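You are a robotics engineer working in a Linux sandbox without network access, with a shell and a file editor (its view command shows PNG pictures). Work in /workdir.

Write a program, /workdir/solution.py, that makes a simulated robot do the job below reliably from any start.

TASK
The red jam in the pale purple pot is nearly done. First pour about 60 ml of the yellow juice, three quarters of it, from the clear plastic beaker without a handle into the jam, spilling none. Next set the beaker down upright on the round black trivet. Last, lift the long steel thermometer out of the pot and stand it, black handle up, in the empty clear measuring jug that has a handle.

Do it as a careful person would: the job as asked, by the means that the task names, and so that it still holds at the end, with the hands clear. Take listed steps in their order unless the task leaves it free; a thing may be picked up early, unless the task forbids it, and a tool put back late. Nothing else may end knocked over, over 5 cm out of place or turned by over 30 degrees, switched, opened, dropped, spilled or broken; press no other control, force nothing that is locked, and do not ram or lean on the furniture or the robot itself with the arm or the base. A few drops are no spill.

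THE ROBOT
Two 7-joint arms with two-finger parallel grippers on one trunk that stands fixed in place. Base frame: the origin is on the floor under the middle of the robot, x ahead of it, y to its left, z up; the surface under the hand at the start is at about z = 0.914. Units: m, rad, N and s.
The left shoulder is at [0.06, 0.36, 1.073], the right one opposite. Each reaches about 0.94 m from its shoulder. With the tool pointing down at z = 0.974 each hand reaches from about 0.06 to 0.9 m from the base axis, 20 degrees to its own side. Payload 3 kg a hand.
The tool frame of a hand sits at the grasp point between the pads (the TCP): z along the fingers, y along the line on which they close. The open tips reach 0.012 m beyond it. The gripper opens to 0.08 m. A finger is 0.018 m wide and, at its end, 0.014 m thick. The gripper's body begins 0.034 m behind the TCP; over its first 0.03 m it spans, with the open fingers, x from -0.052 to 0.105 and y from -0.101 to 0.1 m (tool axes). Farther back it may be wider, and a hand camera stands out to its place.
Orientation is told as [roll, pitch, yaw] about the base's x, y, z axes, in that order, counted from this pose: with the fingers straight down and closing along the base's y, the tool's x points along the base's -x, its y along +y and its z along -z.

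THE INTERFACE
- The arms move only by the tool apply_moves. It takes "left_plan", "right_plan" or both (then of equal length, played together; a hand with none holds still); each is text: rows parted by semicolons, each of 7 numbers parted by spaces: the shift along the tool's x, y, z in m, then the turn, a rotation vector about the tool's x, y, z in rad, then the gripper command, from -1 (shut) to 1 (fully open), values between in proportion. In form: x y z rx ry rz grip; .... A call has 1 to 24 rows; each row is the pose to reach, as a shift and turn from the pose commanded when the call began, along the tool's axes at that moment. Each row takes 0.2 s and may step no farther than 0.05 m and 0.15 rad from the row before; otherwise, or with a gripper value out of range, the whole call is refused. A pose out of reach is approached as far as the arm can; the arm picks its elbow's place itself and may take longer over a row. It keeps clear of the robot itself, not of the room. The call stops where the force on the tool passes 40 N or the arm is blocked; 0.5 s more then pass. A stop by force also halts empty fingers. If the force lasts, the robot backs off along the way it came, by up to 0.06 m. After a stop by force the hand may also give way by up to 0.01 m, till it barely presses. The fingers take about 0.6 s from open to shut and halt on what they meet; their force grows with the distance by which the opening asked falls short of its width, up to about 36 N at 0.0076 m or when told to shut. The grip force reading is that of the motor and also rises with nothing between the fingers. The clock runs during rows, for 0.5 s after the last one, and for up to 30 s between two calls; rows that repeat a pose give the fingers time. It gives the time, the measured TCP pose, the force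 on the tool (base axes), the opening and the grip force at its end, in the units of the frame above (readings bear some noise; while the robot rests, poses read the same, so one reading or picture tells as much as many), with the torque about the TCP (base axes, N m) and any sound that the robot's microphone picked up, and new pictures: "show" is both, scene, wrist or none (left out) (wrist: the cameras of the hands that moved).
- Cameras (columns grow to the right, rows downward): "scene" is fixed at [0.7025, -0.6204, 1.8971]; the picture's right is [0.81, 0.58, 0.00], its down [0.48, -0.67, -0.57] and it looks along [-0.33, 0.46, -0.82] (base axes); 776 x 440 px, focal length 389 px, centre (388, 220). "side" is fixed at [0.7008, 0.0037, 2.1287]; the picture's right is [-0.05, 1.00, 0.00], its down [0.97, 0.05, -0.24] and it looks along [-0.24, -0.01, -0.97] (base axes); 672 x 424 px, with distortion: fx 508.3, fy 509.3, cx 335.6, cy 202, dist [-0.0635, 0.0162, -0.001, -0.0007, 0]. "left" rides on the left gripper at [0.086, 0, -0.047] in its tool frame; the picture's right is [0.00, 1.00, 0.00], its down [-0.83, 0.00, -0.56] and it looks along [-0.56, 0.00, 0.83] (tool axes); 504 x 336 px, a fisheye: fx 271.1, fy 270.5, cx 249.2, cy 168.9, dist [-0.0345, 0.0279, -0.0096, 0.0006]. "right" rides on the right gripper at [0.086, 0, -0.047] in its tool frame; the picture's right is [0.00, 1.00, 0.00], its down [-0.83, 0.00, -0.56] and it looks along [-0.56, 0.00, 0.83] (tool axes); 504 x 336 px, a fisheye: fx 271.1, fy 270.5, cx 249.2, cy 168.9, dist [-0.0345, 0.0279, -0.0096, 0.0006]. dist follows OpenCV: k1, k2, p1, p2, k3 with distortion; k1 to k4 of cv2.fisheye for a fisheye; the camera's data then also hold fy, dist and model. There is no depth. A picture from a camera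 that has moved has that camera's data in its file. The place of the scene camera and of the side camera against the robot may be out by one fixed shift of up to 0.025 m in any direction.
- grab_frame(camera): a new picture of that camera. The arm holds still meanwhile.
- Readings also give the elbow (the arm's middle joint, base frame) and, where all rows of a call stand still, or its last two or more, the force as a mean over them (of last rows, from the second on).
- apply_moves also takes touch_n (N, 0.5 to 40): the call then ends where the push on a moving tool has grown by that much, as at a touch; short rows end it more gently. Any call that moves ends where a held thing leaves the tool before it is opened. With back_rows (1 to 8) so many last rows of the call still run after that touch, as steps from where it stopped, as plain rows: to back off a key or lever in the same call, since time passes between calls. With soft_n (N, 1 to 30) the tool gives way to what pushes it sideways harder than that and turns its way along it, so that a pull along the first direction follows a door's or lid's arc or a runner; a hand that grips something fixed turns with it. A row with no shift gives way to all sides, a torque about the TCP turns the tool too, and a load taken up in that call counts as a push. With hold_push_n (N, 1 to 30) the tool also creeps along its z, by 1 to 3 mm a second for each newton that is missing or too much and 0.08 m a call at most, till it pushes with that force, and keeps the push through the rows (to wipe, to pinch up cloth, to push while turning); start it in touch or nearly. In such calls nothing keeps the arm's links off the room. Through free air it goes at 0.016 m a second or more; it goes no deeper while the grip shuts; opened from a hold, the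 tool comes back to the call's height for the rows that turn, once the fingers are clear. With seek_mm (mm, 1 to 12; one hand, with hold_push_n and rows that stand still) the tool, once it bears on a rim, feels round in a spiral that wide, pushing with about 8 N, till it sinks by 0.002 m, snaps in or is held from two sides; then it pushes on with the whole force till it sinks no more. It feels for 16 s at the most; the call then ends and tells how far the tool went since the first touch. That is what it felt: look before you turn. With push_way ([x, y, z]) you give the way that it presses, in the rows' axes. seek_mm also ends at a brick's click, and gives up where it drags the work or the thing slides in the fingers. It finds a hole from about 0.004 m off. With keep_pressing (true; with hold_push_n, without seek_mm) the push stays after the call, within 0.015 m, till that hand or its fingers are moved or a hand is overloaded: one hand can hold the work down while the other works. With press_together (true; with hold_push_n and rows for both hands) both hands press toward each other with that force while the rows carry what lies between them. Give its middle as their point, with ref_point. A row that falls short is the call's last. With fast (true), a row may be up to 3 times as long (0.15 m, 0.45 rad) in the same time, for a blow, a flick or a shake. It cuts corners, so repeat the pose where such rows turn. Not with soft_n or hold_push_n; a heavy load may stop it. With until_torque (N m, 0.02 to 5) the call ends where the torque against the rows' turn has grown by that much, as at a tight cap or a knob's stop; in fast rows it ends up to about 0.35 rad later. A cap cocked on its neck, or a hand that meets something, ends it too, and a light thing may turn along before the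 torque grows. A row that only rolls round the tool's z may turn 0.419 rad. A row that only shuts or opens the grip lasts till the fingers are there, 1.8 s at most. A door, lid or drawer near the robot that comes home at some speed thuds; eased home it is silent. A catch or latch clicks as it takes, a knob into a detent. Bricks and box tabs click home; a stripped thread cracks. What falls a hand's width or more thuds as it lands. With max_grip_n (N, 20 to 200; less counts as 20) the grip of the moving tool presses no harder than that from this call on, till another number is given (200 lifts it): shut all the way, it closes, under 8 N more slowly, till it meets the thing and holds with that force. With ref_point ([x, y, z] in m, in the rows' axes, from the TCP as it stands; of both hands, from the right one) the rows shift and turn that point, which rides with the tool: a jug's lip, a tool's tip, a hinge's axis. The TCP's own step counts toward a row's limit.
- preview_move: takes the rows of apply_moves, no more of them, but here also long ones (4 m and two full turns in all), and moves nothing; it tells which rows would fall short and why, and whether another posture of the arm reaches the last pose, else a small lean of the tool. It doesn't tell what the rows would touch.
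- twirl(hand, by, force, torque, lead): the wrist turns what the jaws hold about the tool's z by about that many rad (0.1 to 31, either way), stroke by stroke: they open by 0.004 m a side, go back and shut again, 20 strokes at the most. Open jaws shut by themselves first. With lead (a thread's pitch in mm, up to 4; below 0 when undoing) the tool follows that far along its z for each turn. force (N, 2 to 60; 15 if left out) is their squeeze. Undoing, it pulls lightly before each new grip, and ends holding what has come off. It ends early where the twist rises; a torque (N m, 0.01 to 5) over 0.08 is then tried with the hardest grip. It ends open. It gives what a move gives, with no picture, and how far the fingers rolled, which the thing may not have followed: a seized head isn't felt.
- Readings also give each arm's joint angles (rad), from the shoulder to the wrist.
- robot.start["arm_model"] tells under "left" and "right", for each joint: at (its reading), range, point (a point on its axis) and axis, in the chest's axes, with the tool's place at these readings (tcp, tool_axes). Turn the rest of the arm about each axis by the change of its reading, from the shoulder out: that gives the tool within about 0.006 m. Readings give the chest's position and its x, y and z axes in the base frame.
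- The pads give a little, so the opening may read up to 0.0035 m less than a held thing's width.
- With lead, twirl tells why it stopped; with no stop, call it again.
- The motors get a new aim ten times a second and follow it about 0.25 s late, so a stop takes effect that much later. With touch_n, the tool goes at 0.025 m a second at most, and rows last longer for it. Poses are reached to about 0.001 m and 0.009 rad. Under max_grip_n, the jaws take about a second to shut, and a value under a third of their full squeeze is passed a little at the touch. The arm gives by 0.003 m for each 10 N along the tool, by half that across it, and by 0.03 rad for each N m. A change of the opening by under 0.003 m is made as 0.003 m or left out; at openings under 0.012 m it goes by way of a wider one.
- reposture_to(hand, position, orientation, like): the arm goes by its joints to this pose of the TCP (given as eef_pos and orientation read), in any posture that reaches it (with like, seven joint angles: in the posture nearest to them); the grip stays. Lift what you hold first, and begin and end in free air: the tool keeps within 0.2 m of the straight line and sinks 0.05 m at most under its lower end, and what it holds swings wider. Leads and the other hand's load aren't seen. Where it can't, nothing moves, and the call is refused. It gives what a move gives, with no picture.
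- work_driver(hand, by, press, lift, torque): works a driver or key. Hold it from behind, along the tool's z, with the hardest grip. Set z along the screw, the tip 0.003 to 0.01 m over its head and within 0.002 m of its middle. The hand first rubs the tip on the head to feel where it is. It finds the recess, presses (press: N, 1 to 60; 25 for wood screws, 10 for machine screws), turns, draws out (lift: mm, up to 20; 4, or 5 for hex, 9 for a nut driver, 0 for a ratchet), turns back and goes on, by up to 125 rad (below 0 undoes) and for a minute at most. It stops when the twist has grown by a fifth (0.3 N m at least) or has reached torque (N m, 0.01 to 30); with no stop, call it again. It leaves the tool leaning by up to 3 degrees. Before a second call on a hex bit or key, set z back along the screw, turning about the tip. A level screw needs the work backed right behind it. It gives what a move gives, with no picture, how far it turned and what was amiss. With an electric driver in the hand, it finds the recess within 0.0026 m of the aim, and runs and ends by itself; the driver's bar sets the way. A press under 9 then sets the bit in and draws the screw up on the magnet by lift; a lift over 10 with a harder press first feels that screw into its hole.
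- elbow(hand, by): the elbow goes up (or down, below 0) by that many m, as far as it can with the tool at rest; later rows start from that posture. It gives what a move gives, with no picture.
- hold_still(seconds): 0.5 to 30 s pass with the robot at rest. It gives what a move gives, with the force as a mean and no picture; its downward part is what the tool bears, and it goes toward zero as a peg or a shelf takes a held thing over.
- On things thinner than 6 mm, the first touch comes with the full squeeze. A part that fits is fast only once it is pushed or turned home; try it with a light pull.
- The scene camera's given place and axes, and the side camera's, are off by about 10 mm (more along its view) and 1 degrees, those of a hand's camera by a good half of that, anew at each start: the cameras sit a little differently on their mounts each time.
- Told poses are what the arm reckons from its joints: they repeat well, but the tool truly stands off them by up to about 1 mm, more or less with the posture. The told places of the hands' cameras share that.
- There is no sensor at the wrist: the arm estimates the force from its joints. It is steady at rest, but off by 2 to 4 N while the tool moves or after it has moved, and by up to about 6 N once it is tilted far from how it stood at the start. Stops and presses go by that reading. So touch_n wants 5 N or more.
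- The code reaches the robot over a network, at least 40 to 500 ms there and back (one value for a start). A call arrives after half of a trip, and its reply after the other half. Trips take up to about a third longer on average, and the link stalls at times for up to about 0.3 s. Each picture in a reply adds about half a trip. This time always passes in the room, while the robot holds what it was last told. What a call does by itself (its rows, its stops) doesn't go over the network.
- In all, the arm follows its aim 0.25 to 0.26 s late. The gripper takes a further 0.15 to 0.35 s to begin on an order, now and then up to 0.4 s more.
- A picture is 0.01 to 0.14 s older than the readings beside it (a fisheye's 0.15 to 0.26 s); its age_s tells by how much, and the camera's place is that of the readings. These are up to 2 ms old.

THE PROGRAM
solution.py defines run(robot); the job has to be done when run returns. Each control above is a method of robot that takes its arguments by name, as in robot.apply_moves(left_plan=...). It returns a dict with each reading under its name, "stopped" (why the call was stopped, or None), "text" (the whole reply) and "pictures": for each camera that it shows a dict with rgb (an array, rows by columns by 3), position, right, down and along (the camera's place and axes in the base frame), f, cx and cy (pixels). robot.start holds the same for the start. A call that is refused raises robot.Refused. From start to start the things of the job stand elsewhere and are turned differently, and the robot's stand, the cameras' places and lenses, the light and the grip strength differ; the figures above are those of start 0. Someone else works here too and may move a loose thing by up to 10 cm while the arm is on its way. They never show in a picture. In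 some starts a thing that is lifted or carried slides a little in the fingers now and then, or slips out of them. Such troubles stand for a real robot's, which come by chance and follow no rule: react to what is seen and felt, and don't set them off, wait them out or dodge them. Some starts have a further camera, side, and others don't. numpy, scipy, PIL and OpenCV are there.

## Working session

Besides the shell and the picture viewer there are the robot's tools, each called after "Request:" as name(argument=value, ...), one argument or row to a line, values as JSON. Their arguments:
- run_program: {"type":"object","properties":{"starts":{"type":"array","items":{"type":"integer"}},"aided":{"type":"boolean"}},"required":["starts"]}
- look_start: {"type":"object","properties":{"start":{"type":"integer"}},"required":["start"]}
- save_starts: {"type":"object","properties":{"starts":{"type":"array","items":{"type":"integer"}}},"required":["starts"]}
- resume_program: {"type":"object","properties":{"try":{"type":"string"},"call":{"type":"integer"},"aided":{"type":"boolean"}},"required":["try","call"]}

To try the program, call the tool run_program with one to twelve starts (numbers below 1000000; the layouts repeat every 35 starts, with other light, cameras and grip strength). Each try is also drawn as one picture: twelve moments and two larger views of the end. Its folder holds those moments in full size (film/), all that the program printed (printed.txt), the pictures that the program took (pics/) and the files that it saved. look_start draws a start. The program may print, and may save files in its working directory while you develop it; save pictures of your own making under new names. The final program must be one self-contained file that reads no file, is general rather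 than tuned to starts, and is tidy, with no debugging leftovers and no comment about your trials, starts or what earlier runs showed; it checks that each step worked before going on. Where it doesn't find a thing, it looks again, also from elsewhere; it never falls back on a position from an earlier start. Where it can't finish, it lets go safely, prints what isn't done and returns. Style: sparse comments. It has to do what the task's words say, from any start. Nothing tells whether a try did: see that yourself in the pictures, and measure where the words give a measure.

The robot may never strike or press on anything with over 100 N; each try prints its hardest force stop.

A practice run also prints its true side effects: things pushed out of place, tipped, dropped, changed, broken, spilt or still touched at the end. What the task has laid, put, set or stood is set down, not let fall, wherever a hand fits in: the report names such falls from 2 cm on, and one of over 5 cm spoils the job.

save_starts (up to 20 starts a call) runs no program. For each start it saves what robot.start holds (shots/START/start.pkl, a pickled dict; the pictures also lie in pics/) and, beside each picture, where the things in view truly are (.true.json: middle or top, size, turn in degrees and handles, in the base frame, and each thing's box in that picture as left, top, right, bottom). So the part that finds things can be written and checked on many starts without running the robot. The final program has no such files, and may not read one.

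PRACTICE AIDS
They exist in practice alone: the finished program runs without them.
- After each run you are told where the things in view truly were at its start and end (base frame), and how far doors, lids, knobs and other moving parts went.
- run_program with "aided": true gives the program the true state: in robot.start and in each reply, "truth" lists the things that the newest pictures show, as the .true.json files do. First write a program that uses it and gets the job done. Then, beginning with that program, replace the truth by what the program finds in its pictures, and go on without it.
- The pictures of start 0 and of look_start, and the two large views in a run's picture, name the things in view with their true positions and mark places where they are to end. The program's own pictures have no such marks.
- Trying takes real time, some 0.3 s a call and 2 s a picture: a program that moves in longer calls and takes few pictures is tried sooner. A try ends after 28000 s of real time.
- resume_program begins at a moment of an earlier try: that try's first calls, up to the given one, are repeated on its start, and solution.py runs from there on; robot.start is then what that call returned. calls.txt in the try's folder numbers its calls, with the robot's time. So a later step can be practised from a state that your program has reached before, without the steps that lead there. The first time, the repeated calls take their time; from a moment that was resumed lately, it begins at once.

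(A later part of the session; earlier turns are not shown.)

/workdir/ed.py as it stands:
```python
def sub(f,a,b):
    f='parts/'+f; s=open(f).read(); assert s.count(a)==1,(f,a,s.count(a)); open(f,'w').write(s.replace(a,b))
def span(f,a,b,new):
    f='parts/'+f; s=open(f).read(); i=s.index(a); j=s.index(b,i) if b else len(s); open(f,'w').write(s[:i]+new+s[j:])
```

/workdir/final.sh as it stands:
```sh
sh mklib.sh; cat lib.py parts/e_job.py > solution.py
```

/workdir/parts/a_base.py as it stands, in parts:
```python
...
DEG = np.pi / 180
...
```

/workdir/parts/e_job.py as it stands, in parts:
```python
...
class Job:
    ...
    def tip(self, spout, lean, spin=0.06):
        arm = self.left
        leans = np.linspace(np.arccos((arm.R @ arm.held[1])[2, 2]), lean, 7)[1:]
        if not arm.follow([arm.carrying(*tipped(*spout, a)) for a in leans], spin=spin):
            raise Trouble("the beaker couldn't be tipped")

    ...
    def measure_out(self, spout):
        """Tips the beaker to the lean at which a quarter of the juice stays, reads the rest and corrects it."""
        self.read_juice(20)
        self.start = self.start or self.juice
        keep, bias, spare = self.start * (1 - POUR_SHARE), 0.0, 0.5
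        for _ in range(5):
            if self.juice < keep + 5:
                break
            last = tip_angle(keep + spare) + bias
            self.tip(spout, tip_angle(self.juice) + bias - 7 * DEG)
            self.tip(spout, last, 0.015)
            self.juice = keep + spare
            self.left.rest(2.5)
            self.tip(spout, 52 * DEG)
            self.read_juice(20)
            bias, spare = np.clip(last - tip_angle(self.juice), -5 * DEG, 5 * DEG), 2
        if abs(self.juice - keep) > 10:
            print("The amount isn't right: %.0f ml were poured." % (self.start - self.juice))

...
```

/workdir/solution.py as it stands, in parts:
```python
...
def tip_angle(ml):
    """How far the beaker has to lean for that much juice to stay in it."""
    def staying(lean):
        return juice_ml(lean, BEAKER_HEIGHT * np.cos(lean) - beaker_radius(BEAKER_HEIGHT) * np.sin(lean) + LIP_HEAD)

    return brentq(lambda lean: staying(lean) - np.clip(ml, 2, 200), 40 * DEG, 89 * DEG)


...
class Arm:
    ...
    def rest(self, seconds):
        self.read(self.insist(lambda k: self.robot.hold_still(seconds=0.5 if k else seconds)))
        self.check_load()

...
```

Request:
run_program(
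  starts=[2029,2030,2031,2033,2016,2018,2021,2022,2023,2025,2026,2027],
  aided=true,
)

```text
start 2029: the program ran to its end; ended at 148 s after 96 calls; force stops 0; side effects: none; picture: runs/045_start2029/film.png
truly, at the start (base frame, m): measuring beaker middle [0.609, 0.239, 0.965], turned -91.0 degrees; jam pot middle [0.426, -0.052, 0.975], turned 81.0 degrees; trivet top [0.377, 0.398, 0.932], turned 108.0 degrees; jam thermometer middle [0.304, 0.013, 1.08], turned 61.0 degrees; measuring jug top [0.368, -0.369, 0.918], turned -66.0 degrees; dotted spatula middle [0.44, -0.158, 1.015], turned -172.0 degrees; thermometer clip middle [0.305, 0.017, 1.024], turned to -7.7 degrees (shut -19.0, open 25.0); measuring jug middle [0.374, -0.382, 0.986], turned -66.0 degrees; strawberry middle [0.61, -0.32, 0.929], turned -90.0 degrees; dial middle [0.755, 0.065, 0.962], turned to 0.0 degrees (shut 0.0, open 355.0); strawberry middle [0.69, -0.336, 0.927], turned 46.0 degrees
truly, at the end (base frame, m): measuring beaker middle [0.378, 0.401, 0.983], turned 102.0 degrees; jam pot middle [0.426, -0.052, 0.975], turned 81.0 degrees; trivet top [0.377, 0.398, 0.932], turned 108.0 degrees; jam thermometer middle [0.304, 0.013, 1.08], turned 61.0 degrees; measuring jug top [0.368, -0.369, 0.918], turned -66.0 degrees; measuring jug middle [0.374, -0.382, 0.986], turned -66.0 degrees; trivet middle [0.377, 0.398, 0.923], turned 108.0 degrees; strawberry middle [0.6, -0.415, 0.929], turned 111.0 degrees; dotted spatula middle [0.44, -0.158, 1.015], turned -171.0 degrees; strawberry middle [0.61, -0.32, 0.929], turned -90.0 degrees
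truly, parts that move: thermometer clip turns from -19 (shut) to 25 (open) degrees: -7.7 at the start, -7.8 to -7.7 on the way, -7.8 at the end; dial turns from 0 (shut) to 355 (open) degrees: 0 at the start, 0 to 0 on the way, 0 at the end; front right burner knob turns from 0 (shut) to 165 (open) degrees: 0 at the start, 0 to 0 on the way, 0 at the end
short 0 start 81.2 left 21.0

start 2030: the program ran to its end; ended at 170 s after 98 calls; force stops 0; side effects: none; picture: runs/045_start2030/film.png
truly, at the start (base frame, m): measuring beaker middle [0.409, 0.172, 0.965], turned -84.0 degrees; jam pot middle [0.549, -0.129, 0.975], turned 3.0 degrees; trivet top [0.448, 0.469, 0.932], turned -57.0 degrees; jam thermometer middle [0.586, 0.004, 1.08], turned -16.0 degrees; measuring jug top [0.501, -0.487, 0.918], turned -166.0 degrees; dotted spatula middle [0.448, -0.166, 1.015], turned 111.0 degrees; thermometer clip middle [0.59, 0.004, 1.024], turned to -7.7 degrees (shut -19.0, open 25.0)
truly, at the end (base frame, m): measuring beaker middle [0.448, 0.468, 0.983], turned 113.0 degrees; jam pot middle [0.549, -0.129, 0.975], turned 3.0 degrees; trivet top [0.448, 0.469, 0.932], turned -57.0 degrees; jam thermometer middle [0.586, 0.004, 1.08], turned -17.0 degrees; measuring jug top [0.501, -0.487, 0.918], turned -166.0 degrees; measuring jug middle [0.487, -0.491, 0.986], turned -166.0 degrees; trivet middle [0.448, 0.469, 0.923], turned -57.0 degrees; dotted spatula middle [0.448, -0.166, 1.015], turned 111.0 degrees; strawberry middle [0.65, -0.415, 0.929], turned 111.0 degrees
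truly, parts that move: thermometer clip turns from -19 (shut) to 25 (open) degrees: -7.7 at the start, -7.7 to -7.7 on the way, -7.7 at the end; drawer cabinet top drawer slides from 0 (shut) to 400 (open) mm: 0 at the start, 0 to 0 on the way, 0 at the end; dial turns from 0 (shut) to 355 (open) degrees: 0 at the start, 0 to 0 on the way, 0 at the end; wide cabinet drawer slides from 0 (shut) to 400 (open) mm: 0 at the start, 0 to 0 on the way, 0 at the end; front right burner knob turns from 0 (shut) to 165 (open) degrees: 0 at the start, 0 to 0 on the way, 0 at the end
short 1 start 76.5 left 18.0

start 2031: the program ran to its end; ended at 141 s after 92 calls; force stops 0; side effects: none; picture: runs/045_start2031/film.png
truly, at the start (base frame, m): measuring beaker middle [0.42, 0.203, 0.965], turned 87.0 degrees; jam pot middle [0.43, -0.078, 0.975], turned -7.0 degrees; trivet top [0.381, 0.389, 0.932], turned 33.0 degrees; jam thermometer middle [0.491, 0.047, 1.08], turned -27.0 degrees; measuring jug top [0.429, -0.484, 0.918], turned -145.0 degrees; thermometer clip middle [0.495, 0.046, 1.024], turned to -7.7 degrees (shut -19.0, open 25.0); dotted spatula middle [0.324, -0.096, 1.015], turned 100.0 degrees; jar lid middle [0.745, 0.13, 0.994], turned -80.0 degrees; trivet middle [0.381, 0.389, 0.923], turned 33.0 degrees; capped canning jar middle [0.745, 0.13, 0.956], turned -80.0 degrees; open canning jar middle [0.745, 0.23, 0.956], turned -60.0 degrees
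truly, at the end (base frame, m): measuring beaker middle [0.382, 0.389, 0.983], turned -33.0 degrees; jam pot middle [0.43, -0.078, 0.975], turned -7.0 degrees; trivet top [0.381, 0.389, 0.932], turned 33.0 degrees; jam thermometer middle [0.491, 0.046, 1.08], turned -27.0 degrees; measuring jug top [0.429, -0.484, 0.918], turned -145.0 degrees; measuring jug middle [0.417, -0.492, 0.986], turned -145.0 degrees; trivet middle [0.381, 0.389, 0.923], turned 33.0 degrees; strawberry middle [0.6, -0.465, 0.929], turned 111.0 degrees; canning pot lid middle [0.603, 0.838, 1.225], turned -76.0 degrees; strawberry middle [0.61, -0.37, 0.929], turned -90.0 degrees; strawberry middle [0.65, -0.42, 0.93], turned -23.0 degrees
truly, parts that move: thermometer clip turns from -19 (shut) to 25 (open) degrees: -7.7 at the start, -7.8 to -7.7 on the way, -7.8 at the end; drawer cabinet top drawer slides from 0 (shut) to 400 (open) mm: 0 at the start, 0 to 0 on the way, 0 at the end; dial turns from 0 (shut) to 355 (open) degrees: 0 at the start, 0 to 0 on the way, 0 at the end; front right burner knob turns from 0 (shut) to 165 (open) degrees: 0 at the start, 0 to 0 on the way, 0 at the end
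short 0 start 79.7 left 20.4

start 2033: the program ran to its end; ended at 169 s after 96 calls; force stops 0; side effects: none; picture: runs/045_start2033/film.png
truly, at the start (base frame, m): measuring beaker middle [0.35, 0.24, 0.965], turned -90.0 degrees; jam pot middle [0.385, -0.015, 0.975], turned -87.0 degrees; trivet top [0.384, 0.587, 0.932], turned 93.0 degrees; jam thermometer middle [0.519, -0.051, 1.08], turned -106.0 degrees; measuring jug top [0.421, -0.466, 0.918], turned -170.0 degrees; thermometer clip middle [0.519, -0.056, 1.024], turned to -7.7 degrees (shut -19.0, open 25.0); jar lid middle [0.695, 0.23, 0.994], turned -80.0 degrees; open canning jar middle [0.695, 0.33, 0.956], turned -60.0 degrees; dotted spatula middle [0.348, 0.085, 1.015], turned 21.0 degrees; capped canning jar middle [0.695, 0.23, 0.956], turned -80.0 degrees; spoon rest middle [0.625, 0.45, 0.928], turned -6.0 degrees; strawberry middle [0.56, -0.27, 0.929], turned -90.0 degrees; dial middle [0.705, 0.115, 0.962], turned to 0.0 degrees (shut 0.0, open 355.0); ladle middle [0.795, 0.39, 0.958], turned -87.0 degrees; kitchen timer middle [0.705, 0.115, 0.931], turned -100.0 degrees; strawberry middle [0.6, -0.32, 0.93], turned -23.0 degrees
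truly, at the end (base frame, m): measuring beaker middle [0.383, 0.587, 0.983], turned -95.0 degrees; jam pot middle [0.385, -0.015, 0.975], turned -87.0 degrees; trivet top [0.384, 0.587, 0.932], turned 93.0 degrees; jam thermometer middle [0.519, -0.052, 1.08], turned -106.0 degrees; measuring jug top [0.421, -0.466, 0.918], turned -170.0 degrees; measuring jug middle [0.407, -0.469, 0.986], turned -170.0 degrees; trivet middle [0.384, 0.587, 0.923], turned 93.0 degrees; strawberry middle [0.55, -0.365, 0.929], turned 111.0 degrees; bruised strawberry middle [0.609, -0.407, 0.927], turned -113.0 degrees; dish cloth middle [0.595, -0.52, 0.917], its own corners [[0.516, -0.446, 0.915], [0.516, -0.453, 0.917], [0.52, -0.452, 0.918], [0.524, -0.449, 0.92]], 26% lying open; strawberry middle [0.6, -0.32, 0.93], turned -23.0 degrees; strawberry middle [0.56, -0.27, 0.929], turned -90.0 degrees
truly, parts that move: thermometer clip turns from -19 (shut) to 25 (open) degrees: -7.7 at the start, -7.7 to -7.7 on the way, -7.7 at the end; dial turns from 0 (shut) to 355 (open) degrees: 0 at the start, 0 to 0 on the way, 0 at the end; drawer cabinet top drawer slides from 0 (shut) to 400 (open) mm: 0 at the start, 0 to 0 on the way, 0 at the end; front right burner knob turns from 0 (shut) to 165 (open) degrees: 0 at the start, 0 to 0 on the way, 0 at the end; back right burner knob turns from 0 (shut) to 165 (open) degrees: 0 at the start, 0 to 0 on the way, 0 at the end
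short 1 start 78.5 left 19.2

start 2016: the program ran to its end; ended at 133 s after 90 calls; force stops 0; side effects: none; picture: runs/045_start2016/film.png
truly, at the start (base frame, m): measuring beaker middle [0.594, 0.254, 0.965], turned 47.0 degrees; jam pot middle [0.421, -0.055, 0.975], turned -75.0 degrees; trivet top [0.406, 0.283, 0.932], turned 101.0 degrees; jam thermometer middle [0.559, -0.063, 1.08], turned -94.0 degrees; measuring jug top [0.481, -0.521, 0.918], turned 110.0 degrees; thermometer clip middle [0.56, -0.067, 1.024], turned to -7.7 degrees (shut -19.0, open 25.0); strawberry middle [0.61, -0.32, 0.929], turned -90.0 degrees; strawberry middle [0.65, -0.37, 0.93], turned -23.0 degrees; strawberry middle [0.6, -0.415, 0.929], turned 111.0 degrees; strawberry middle [0.69, -0.336, 0.927], turned 46.0 degrees; measuring jug middle [0.476, -0.507, 0.986], turned 110.0 degrees; strawberry middle [0.7, -0.405, 0.93], turned 178.0 degrees; dotted spatula middle [0.364, 0.035, 1.015], turned 33.0 degrees; slotted spoon middle [0.992, -0.33, 1.267], turned 173.0 degrees; bruised strawberry middle [0.659, -0.457, 0.927], turned -113.0 degrees; skimmer middle [0.992, -0.23, 1.257], turned -175.0 degrees
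truly, at the end (base frame, m): measuring beaker middle [0.405, 0.285, 0.983], turned -56.0 degrees; jam pot middle [0.421, -0.055, 0.975], turned -75.0 degrees; trivet top [0.406, 0.283, 0.932], turned 101.0 degrees; jam thermometer middle [0.559, -0.063, 1.08], turned -94.0 degrees; measuring jug top [0.481, -0.521, 0.918], turned 110.0 degrees; measuring jug middle [0.476, -0.507, 0.986], turned 110.0 degrees; strawberry middle [0.6, -0.415, 0.929], turned 111.0 degrees; strawberry middle [0.61, -0.32, 0.929], turned -90.0 degrees
truly, parts that move: thermometer clip turns from -19 (shut) to 25 (open) degrees: -7.7 at the start, -7.8 to -7.7 on the way, -7.8 at the end; dial turns from 0 (shut) to 355 (open) degrees: 0 at the start, 0 to 0 on the way, 0 at the end
short 0 start 79.9 left 18.6

start 2018: the program ran to its end; ended at 142 s after 96 calls; force stops 0; side effects: none; picture: runs/045_start2018/film.png
truly, at the start (base frame, m): measuring beaker middle [0.283, 0.243, 0.965], turned -3.0 degrees; jam pot middle [0.409, -0.016, 0.975], turned 163.0 degrees; trivet top [0.362, 0.424, 0.932], turned -95.0 degrees; jam thermometer middle [0.328, -0.129, 1.08], turned 143.0 degrees; measuring jug top [0.392, -0.55, 0.918], turned 93.0 degrees; jar lid middle [0.695, 0.23, 0.994], turned -80.0 degrees; strawberry middle [0.56, -0.27, 0.929], turned -90.0 degrees; strawberry middle [0.6, -0.32, 0.93], turned -23.0 degrees; strawberry middle [0.64, -0.286, 0.927], turned 46.0 degrees; dotted spatula middle [0.516, -0.016, 1.015], turned -90.0 degrees; strawberry middle [0.55, -0.365, 0.929], turned 111.0 degrees; strawberry middle [0.65, -0.355, 0.93], turned 178.0 degrees; thermometer clip middle [0.324, -0.127, 1.024], turned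 to -7.7 degrees (shut -19.0, open 25.0); bruised strawberry middle [0.609, -0.407, 0.927], turned -113.0 degrees; slotted spoon middle [0.942, -0.28, 1.267], turned 173.0 degrees; capped canning jar middle [0.695, 0.23, 0.956], turned -80.0 degrees
truly, at the end (base frame, m): measuring beaker middle [0.361, 0.421, 0.983], turned -26.0 degrees; jam pot middle [0.409, -0.016, 0.975], turned 163.0 degrees; trivet top [0.362, 0.424, 0.932], turned -95.0 degrees; jam thermometer middle [0.328, -0.128, 1.08], turned 143.0 degrees; measuring jug top [0.392, -0.55, 0.918], turned 93.0 degrees; measuring jug middle [0.391, -0.535, 0.986], turned 93.0 degrees; trivet middle [0.362, 0.424, 0.923], turned -95.0 degrees; strawberry middle [0.55, -0.365, 0.929], turned 111.0 degrees; bruised strawberry middle [0.609, -0.407, 0.927], turned -113.0 degrees; dish cloth middle [0.595, -0.52, 0.917], its own corners [[0.516, -0.446, 0.915], [0.516, -0.453, 0.917], [0.52, -0.452, 0.918], [0.524, -0.449, 0.92]], 26% lying open; strawberry middle [0.6, -0.32, 0.93], turned -23.0 degrees; strawberry middle [0.56, -0.27, 0.929], turned -90.0 degrees; thermometer clip middle [0.324, -0.127, 1.024], turned to -7.8 degrees (shut -19.0, open 25.0)
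truly, parts that move: thermometer clip turns from -19 (shut) to 25 (open) degrees: -7.7 at the start, -7.8 to -7.7 on the way, -7.8 at the end; dial turns from 0 (shut) to 355 (open) degrees: 0 at the start, 0 to 0 on the way, 0 at the end
short 1 start 77.6 left 17.4

start 2021: the program ran to its end; ended at 142 s after 91 calls; force stops 0; side effects: none; picture: runs/045_start2021/film.png
truly, at the start (base frame, m): measuring beaker middle [0.611, 0.251, 0.965], turned -175.0 degrees; jam pot middle [0.502, -0.121, 0.975], turned 8.0 degrees; trivet top [0.439, 0.254, 0.932], turned -179.0 degrees; jam thermometer middle [0.527, 0.015, 1.08], turned -11.0 degrees; measuring jug top [0.416, -0.605, 0.918], turned 129.0 degrees; thermometer clip middle [0.531, 0.016, 1.024], turned to -7.7 degrees (shut -19.0, open 25.0); jar lid middle [0.745, 0.18, 0.994], turned -80.0 degrees; strawberry middle [0.61, -0.32, 0.929], turned -90.0 degrees; dotted spatula middle [0.405, -0.167, 1.015], turned 116.0 degrees; strawberry middle [0.65, -0.37, 0.93], turned -23.0 degrees; strawberry middle [0.6, -0.415, 0.929], turned 111.0 degrees; strawberry middle [0.69, -0.336, 0.927], turned 46.0 degrees; strawberry middle [0.7, -0.405, 0.93], turned 178.0 degrees; dial middle [0.755, 0.065, 0.962], turned to 0.0 degrees (shut 0.0, open 355.0); bruised strawberry middle [0.66, -0.457, 0.927], turned -113.0 degrees; capped canning jar middle [0.745, 0.18, 0.956], turned -80.0 degrees
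truly, at the end (base frame, m): measuring beaker middle [0.44, 0.253, 0.983], turned 24.0 degrees; jam pot middle [0.502, -0.121, 0.975], turned 8.0 degrees; trivet top [0.439, 0.254, 0.932], turned -179.0 degrees; jam thermometer middle [0.527, 0.015, 1.08], turned -11.0 degrees; measuring jug top [0.416, -0.605, 0.918], turned 129.0 degrees; measuring jug middle [0.407, -0.594, 0.986], turned 129.0 degrees; strawberry middle [0.6, -0.415, 0.929], turned 111.0 degrees; dotted spatula middle [0.405, -0.167, 1.015], turned 116.0 degrees; strawberry middle [0.61, -0.32, 0.929], turned -90.0 degrees; bruised strawberry middle [0.66, -0.457, 0.927], turned -113.0 degrees
truly, parts that move: thermometer clip turns from -19 (shut) to 25 (open) degrees: -7.7 at the start, -7.8 to -7.7 on the way, -7.8 at the end; dial turns from 0 (shut) to 355 (open) degrees: 0 at the start, 0 to 0 on the way, 0 at the end
short 0 start 76.0 left 16.1

start 2022: the program ran to its end; ended at 153 s after 100 calls; force stops 0; side effects: none; picture: runs/045_start2022/film.png
truly, at the start (base frame, m): measuring beaker middle [0.581, 0.265, 0.965], turned 108.0 degrees; jam pot middle [0.396, -0.02, 0.975], turned -172.0 degrees; trivet top [0.367, 0.58, 0.932], turned -147.0 degrees; jam thermometer middle [0.371, -0.156, 1.08], turned 169.0 degrees; measuring jug top [0.374, -0.539, 0.918], turned -2.0 degrees; thermometer clip middle [0.367, -0.157, 1.024], turned to -7.7 degrees (shut -19.0, open 25.0); jar lid middle [0.695, 0.23, 0.994], turned -80.0 degrees; dotted spatula middle [0.493, 0.026, 1.015], turned -64.0 degrees; open canning jar middle [0.695, 0.33, 0.956], turned -60.0 degrees
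truly, at the end (base frame, m): measuring beaker middle [0.366, 0.58, 0.983], turned -44.0 degrees; jam pot middle [0.396, -0.02, 0.975], turned -172.0 degrees; trivet top [0.367, 0.58, 0.932], turned -147.0 degrees; jam thermometer middle [0.371, -0.156, 1.08], turned 169.0 degrees; measuring jug top [0.374, -0.539, 0.918], turned -2.0 degrees; measuring jug middle [0.389, -0.539, 0.986], turned -2.0 degrees; trivet middle [0.367, 0.58, 0.923], turned -147.0 degrees; strawberry middle [0.55, -0.365, 0.929], turned 111.0 degrees; thermometer clip middle [0.367, -0.157, 1.024], turned to -7.8 degrees (shut -19.0, open 25.0); bruised strawberry middle [0.61, -0.407, 0.927], turned -113.0 degrees; dish cloth middle [0.595, -0.52, 0.917], its own corners [[0.516, -0.446, 0.915], [0.516, -0.453, 0.917], [0.52, -0.452, 0.918], [0.524, -0.449, 0.92]], 26% lying open; strawberry middle [0.6, -0.32, 0.93], turned -23.0 degrees; strawberry middle [0.56, -0.27, 0.929], turned -90.0 degrees
truly, parts that move: thermometer clip turns from -19 (shut) to 25 (open) degrees: -7.7 at the start, -7.8 to -7.7 on the way, -7.8 at the end; dial turns from 0 (shut) to 355 (open) degrees: 0 at the start, 0 to 0 on the way, 0 at the end; front right burner knob turns from 0 (shut) to 165 (open) degrees: 0 at the start, 0 to 0 on the way, 0 at the end; back right burner knob turns from 0 (shut) to 165 (open) degrees: 0 at the start, 0 to 0 on the way, 0 at the end
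short 0 start 76.2 left 17.1

start 2023: the program ran to its end; ended at 169 s after 102 calls; force stops 0; side effects: none; picture: runs/045_start2023/film.png
truly, at the start (base frame, m): measuring beaker middle [0.385, 0.27, 0.965], turned 134.0 degrees; jam pot middle [0.431, -0.096, 0.975], turned 12.0 degrees; trivet top [0.358, 0.491, 0.932], turned -121.0 degrees; jam thermometer middle [0.446, 0.042, 1.08], turned -7.0 degrees; measuring jug top [0.359, -0.473, 0.918], turned -12.0 degrees; dotted spatula middle [0.338, -0.148, 1.015], turned 120.0 degrees; thermometer clip middle [0.45, 0.042, 1.024], turned to -7.7 degrees (shut -19.0, open 25.0); strawberry middle [0.56, -0.32, 0.929], turned -90.0 degrees; jar lid middle [0.695, 0.18, 0.994], turned -80.0 degrees; spoon rest middle [0.625, 0.4, 0.928], turned -6.0 degrees; open canning jar middle [0.695, 0.28, 0.956], turned -60.0 degrees; strawberry middle [0.64, -0.336, 0.927], turned 46.0 degrees; strawberry middle [0.6, -0.37, 0.93], turned -23.0 degrees; dial middle [0.705, 0.065, 0.962], turned to 0.0 degrees (shut 0.0, open 355.0); strawberry middle [0.55, -0.415, 0.929], turned 111.0 degrees
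truly, at the end (base frame, m): measuring beaker middle [0.359, 0.493, 0.983], turned 65.0 degrees; jam pot middle [0.431, -0.096, 0.975], turned 12.0 degrees; trivet top [0.358, 0.491, 0.932], turned -121.0 degrees; jam thermometer middle [0.447, 0.042, 1.08], turned -7.0 degrees; measuring jug top [0.359, -0.473, 0.918], turned -12.0 degrees; measuring jug middle [0.373, -0.476, 0.986], turned -12.0 degrees; trivet middle [0.358, 0.491, 0.923], turned -121.0 degrees; strawberry middle [0.55, -0.415, 0.929], turned 111.0 degrees; bruised strawberry middle [0.61, -0.457, 0.927], turned -113.0 degrees; strawberry middle [0.6, -0.37, 0.93], turned -23.0 degrees; strawberry middle [0.56, -0.32, 0.929], turned -90.0 degrees; dish cloth middle [0.595, -0.57, 0.917], its own corners [[0.516, -0.496, 0.915], [0.516, -0.503, 0.917], [0.52, -0.502, 0.918], [0.524, -0.499, 0.92]], 26% lying open; strawberry middle [0.65, -0.405, 0.93], turned 178.0 degrees; dotted spatula middle [0.338, -0.148, 1.015], turned 120.0 degrees
truly, parts that move: thermometer clip turns from -19 (shut) to 25 (open) degrees: -7.7 at the start, -7.7 to -7.7 on the way, -7.7 at the end; dial turns from 0 (shut) to 355 (open) degrees: 0 at the start, 0 to 0 on the way, 0 at the end; front right burner knob turns from 0 (shut) to 165 (open) degrees: 0 at the start, 0 to 0 on the way, 0 at the end; back right burner knob turns from 0 (shut) to 165 (open) degrees: 0 at the start, 0 to 0 on the way, 0 at the end
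short 0 start 78.8 left 15.9

start 2025: the program ran to its end; ended at 161 s after 95 calls; force stops 0; side effects: none; picture: runs/045_start2025/film.png
truly, at the start (base frame, m): measuring beaker middle [0.508, 0.195, 0.965], turned -153.0 degrees; jam pot middle [0.447, -0.088, 0.975], turned 94.0 degrees; trivet top [0.451, 0.524, 0.932], turned 40.0 degrees; jam thermometer middle [0.313, -0.054, 1.08], turned 75.0 degrees; measuring jug top [0.42, -0.53, 0.918], turned -179.0 degrees; dotted spatula middle [0.486, -0.188, 1.015], turned -158.0 degrees; thermometer clip middle [0.313, -0.049, 1.024], turned to -7.7 degrees (shut -19.0, open 25.0); strawberry middle [0.66, -0.32, 0.929], turned -90.0 degrees; strawberry middle [0.7, -0.37, 0.93], turned -23.0 degrees; strawberry middle [0.65, -0.415, 0.929], turned 111.0 degrees; strawberry middle [0.74, -0.336, 0.927], turned 46.0 degrees; measuring jug middle [0.405, -0.53, 0.986], turned -179.0 degrees; jar lid middle [0.795, 0.18, 0.994], turned -80.0 degrees; strawberry middle [0.75, -0.405, 0.93], turned 178.0 degrees
truly, at the end (base frame, m): measuring beaker middle [0.453, 0.523, 0.983], turned 10.0 degrees; jam pot middle [0.447, -0.088, 0.975], turned 94.0 degrees; trivet top [0.451, 0.524, 0.932], turned 40.0 degrees; jam thermometer middle [0.313, -0.053, 1.08], turned 75.0 degrees; measuring jug top [0.42, -0.53, 0.918], turned -179.0 degrees; measuring jug middle [0.405, -0.53, 0.986], turned -179.0 degrees; trivet middle [0.451, 0.524, 0.923], turned 40.0 degrees; dotted spatula middle [0.486, -0.188, 1.015], turned -158.0 degrees; strawberry middle [0.65, -0.415, 0.929], turned 111.0 degrees
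truly, parts that move: thermometer clip turns from -19 (shut) to 25 (open) degrees: -7.7 at the start, -7.7 to -7.7 on the way, -7.7 at the end; dial turns from 0 (shut) to 355 (open) degrees: 0 at the start, 0 to 0 on the way, 0 at the end; drawer cabinet top drawer slides from 0 (shut) to 400 (open) mm: 0 at the start, 0 to 0 on the way, 0 at the end; front right burner knob turns from 0 (shut) to 165 (open) degrees: 0 at the start, 0 to 0 on the way, 0 at the end; back right burner knob turns from 0 (shut) to 165 (open) degrees: 0 at the start, 0 to 0 on the way, 0 at the end
short 0 start 82.3 left 19.5

start 2026: the program ran to its end; ended at 178 s after 112 calls; force stops 0; side effects: none; picture: runs/045_start2026/film.png
truly, at the start (base frame, m): measuring beaker middle [0.332, 0.2, 0.965], turned -10.0 degrees; jam pot middle [0.39, -0.064, 0.975], turned 91.0 degrees; trivet top [0.409, 0.525, 0.932], turned 54.0 degrees; jam thermometer middle [0.258, -0.022, 1.08], turned 71.0 degrees; measuring jug top [0.407, -0.599, 0.918], turned -165.0 degrees; dotted spatula middle [0.423, -0.166, 1.015], turned -162.0 degrees; strawberry middle [0.61, -0.32, 0.929], turned -90.0 degrees; thermometer clip middle [0.258, -0.018, 1.024], turned to -7.7 degrees (shut -19.0, open 25.0)
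truly, at the end (base frame, m): measuring beaker middle [0.409, 0.525, 0.983], turned -139.0 degrees; jam pot middle [0.39, -0.064, 0.975], turned 91.0 degrees; trivet top [0.409, 0.525, 0.932], turned 54.0 degrees; jam thermometer middle [0.258, -0.022, 1.08], turned 71.0 degrees; measuring jug top [0.407, -0.599, 0.918], turned -165.0 degrees; measuring jug middle [0.393, -0.603, 0.986], turned -165.0 degrees; trivet middle [0.409, 0.525, 0.923], turned 54.0 degrees; strawberry middle [0.6, -0.415, 0.929], turned 111.0 degrees; dotted spatula middle [0.423, -0.166, 1.015], turned -161.0 degrees; strawberry middle [0.61, -0.32, 0.929], turned -90.0 degrees
truly, parts that move: thermometer clip turns from -19 (shut) to 25 (open) degrees: -7.7 at the start, -7.7 to -7.7 on the way, -7.7 at the end; cooktop light key slides from 0 (shut) to 2 (open) mm: -0 at the start, -0 to -0 on the way, -0 at the end; drawer cabinet top drawer slides from 0 (shut) to 400 (open) mm: 0 at the start, 0 to 0 on the way, 0 at the end; dial turns from 0 (shut) to 355 (open) degrees: 0 at the start, 0 to 0 on the way, 0 at the end; front right burner knob turns from 0 (shut) to 165 (open) degrees: 0 at the start, 0 to 0 on the way, 0 at the end; back right burner knob turns from 0 (shut) to 165 (open) degrees: 0 at the start, 0 to 0 on the way, 0 at the end
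short 1 start 78.6 left 18.2

start 2027: the program ran to its end; ended at 141 s after 89 calls; force stops 0; side effects: none; picture: runs/045_start2027/film.png
truly, at the start (base frame, m): measuring beaker middle [0.566, 0.18, 0.965], turned 0.0 degrees; jam pot middle [0.511, -0.084, 0.975], turned -9.0 degrees; trivet top [0.431, 0.506, 0.932], turned -94.0 degrees; jam thermometer middle [0.575, 0.039, 1.08], turned -28.0 degrees; measuring jug top [0.445, -0.4, 0.918], turned -180.0 degrees; dotted spatula middle [0.405, -0.099, 1.015], turned 99.0 degrees; thermometer clip middle [0.579, 0.038, 1.024], turned to -7.7 degrees (shut -19.0, open 25.0); measuring jug middle [0.43, -0.4, 0.986], turned -180.0 degrees; trivet middle [0.431, 0.506, 0.923], turned -94.0 degrees
truly, at the end (base frame, m): measuring beaker middle [0.43, 0.505, 0.983], turned -176.0 degrees; jam pot middle [0.511, -0.084, 0.975], turned -9.0 degrees; trivet top [0.431, 0.506, 0.932], turned -94.0 degrees; jam thermometer middle [0.575, 0.039, 1.081], turned -28.0 degrees; measuring jug top [0.445, -0.4, 0.918], turned -180.0 degrees; measuring jug middle [0.43, -0.4, 0.986], turned -180.0 degrees; trivet middle [0.431, 0.506, 0.923], turned -94.0 degrees; strawberry middle [0.65, -0.415, 0.929], turned 111.0 degrees
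truly, parts that move: thermometer clip turns from -19 (shut) to 25 (open) degrees: -7.7 at the start, -7.7 to -7.7 on the way, -7.7 at the end; dial turns from 0 (shut) to 355 (open) degrees: 0 at the start, 0 to 0 on the way, 0 at the end; front right burner knob turns from 0 (shut) to 165 (open) degrees: 0 at the start, 0 to 0 on the way, 0 at the end; back right burner knob turns from 0 (shut) to 165 (open) degrees: 0 at the start, 0 to 0 on the way, 0 at the end
short 0 start 76.2 left 16.1
```

```bash
cd /workdir && cp v/final_2.py solution.py; for d in runs/045_*; do echo "== $d $(head -1 $d/times.txt) $(cat $d/printed.txt)"; awk '$3 ~ /measure_out/ && $2!="grab_frame" {printf "%s[%s]%s%s ", substr($2,1,1), $5, $7, ($8=="REFUSED"?"!R":"")}' $d/times.txt; echo; awk '$3 !~ /measure_out/ && $7>m {m=$7; l=$0} END{print "   other max:", l}' $d/times.txt; done
```

```text
== runs/045_start2016 short 0 short 0 start 79.9 left 18.6
h[1]4.0 a[9]19.9 a[24]61.7 h[1]50.9 a[12]37.9 h[1]8.5 
   other max:    175 apply_moves pour/over_pot rows 24 took 21.3 t 75.7
== runs/045_start2018 short 1 short 1 start 77.6 left 17.4
h[1]3.9 a[9]27.3 a[5]28.8 a[5]25.9 a[5]123.1 a[5]244.1 a[5]117.9 a[5]95.1 h[1]99.4 a[12]18.1 h[1]4.7 
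   other max:   1027 apply_moves pour/tip rows 17 took 18.0 t 110.8
== runs/045_start2021 short 0 short 0 start 76.0 left 16.1
h[1]3.2 h[1]6.0 a[9]28.5 a[24]467.5 h[1]150.5 a[12]21.6 h[1]8.8 
   other max:    913 apply_moves pour/tip rows 17 took 13.2 t 108.7
== runs/045_start2022 short 0 short 0 start 76.2 left 17.1
h[1]2.7 h[1]4.0 a[9]21.8 a[24]151.9 h[1]49.0 a[12]30.3 h[1]8.0 
   other max:    537 apply_moves pour/tip rows 17 took 14.8 t 120.3
== runs/045_start2023 short 0 short 0 start 78.8 left 15.9
h[1]2.5 a[9]18.8 a[24]409.7 h[1]220.2 a[12]18.9 h[1]6.3 h[1]8.4 h[1]7.9 
   other max:    971 apply_moves pour/tip rows 17 took 17.0 t 131.2
== runs/045_start2025 short 0 short 0 start 82.3 left 19.5
h[1]2.8 a[8]13.2 a[14]42.3 a[14]98.6 h[1]49.3 a[12]30.0 h[1]9.1 
   other max:    186 apply_moves pour/over_pot rows 24 took 23.2 t 76.9
== runs/045_start2026 short 1 short 1 start 78.6 left 18.2
h[1]3.6 a[9]29.7 a[5]23.9 a[5]20.5 a[5]29.0 a[5]46.7 a[5]43.1 a[5]29.2 h[1]42.1 a[12]37.3 h[1]4.5 
   other max:    231 apply_moves pour/over_pot rows 22 took 15.9 t 104.5
== runs/045_start2027 short 0 short 0 start 76.2 left 16.1
h[1]4.8 a[9]16.1 a[24]451.5 h[1]193.4 a[12]17.1 h[1]6.2 
   other max:    160 preview_move pour/over_pot rows 24 took 23.8 t None
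== runs/045_start2029 short 0 short 0 start 81.2 left 21.0
h[1]2.8 a[9]15.2 a[14]190.3 a[14]395.3 h[1]94.0 a[12]20.0 h[1]6.7 
   other max:    176 preview_move pour/over_pot rows 24 took 14.7 t None
== runs/045_start2030 short 1 short 1 start 76.5 left 18.0
h[1]3.1 a[9]21.2 a[5]16.3 a[5]24.1 a[5]37.0 a[5]46.3 a[5]37.0 a[5]38.8 h[1]52.0 a[12]33.2 h[1]8.7 
   other max:    184 preview_move pour/over_pot rows 24 took 21.0 t None
== runs/045_start2031 short 0 short 0 start 79.7 left 20.4
h[1]3.4 a[8]24.6 a[24]423.5 h[1]148.5 a[12]15.4 h[1]4.8 
   other max:    870 apply_moves set_beaker_down/sight rows 20 took 15.8 t 113.1
== runs/045_start2033 short 1 short 1 start 78.5 left 19.2
h[1]3.3 a[9]21.5 a[5]26.0 a[5]30.2 a[5]44.6 a[5]42.4 a[5]42.8 a[5]43.9 h[1]37.1 a[12]22.4 h[1]6.9 
   other max:    615 apply_moves set_beaker_down/sight rows 16 took 16.2 t 137.2
```

```bash
cd /workdir && grep -n "POUR_SHARE" parts/a_base.py && python3 - <<'E'
from ed import sub
sub('e_job.py','''            last = tip_angle(keep + spare) + bias
            self.tip(spout, tip_angle(self.juice) + bias - 7 * DEG)
            self.tip(spout, last, 0.015)
            self.juice = keep + spare
            self.left.rest(2.5)
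''','''            first, last = tip_angle(self.juice) + bias - 7 * DEG, tip_angle(keep + spare) + bias
            self.tip(spout, first)
            for lean in np.linspace(first, last, int((last - first) / (3 * DEG)) + 2)[1:]:
                self.tip(spout, lean, 0.025)
            self.juice = keep + spare
            self.left.rest(1.5)
''')
E
sh final.sh; diff v/final_2.py solution.py; cp solution.py v/final_3.py; python3 -c "import solution"
```

```text
18:JUICE_ML, POUR_SHARE = 80.0, 0.75
1096,1098c1096,1099
<             last = tip_angle(keep + spare) + bias
<             self.tip(spout, tip_angle(self.juice) + bias - 7 * DEG)
<             self.tip(spout, last, 0.015)
---
>             first, last = tip_angle(self.juice) + bias - 7 * DEG, tip_angle(keep + spare) + bias
>             self.tip(spout, first)
>             for lean in np.linspace(first, last, int((last - first) / (3 * DEG)) + 2)[1:]:
>                 self.tip(spout, lean, 0.025)
1100c1101
<             self.left.rest(2.5)
---
>             self.left.rest(1.5)
```

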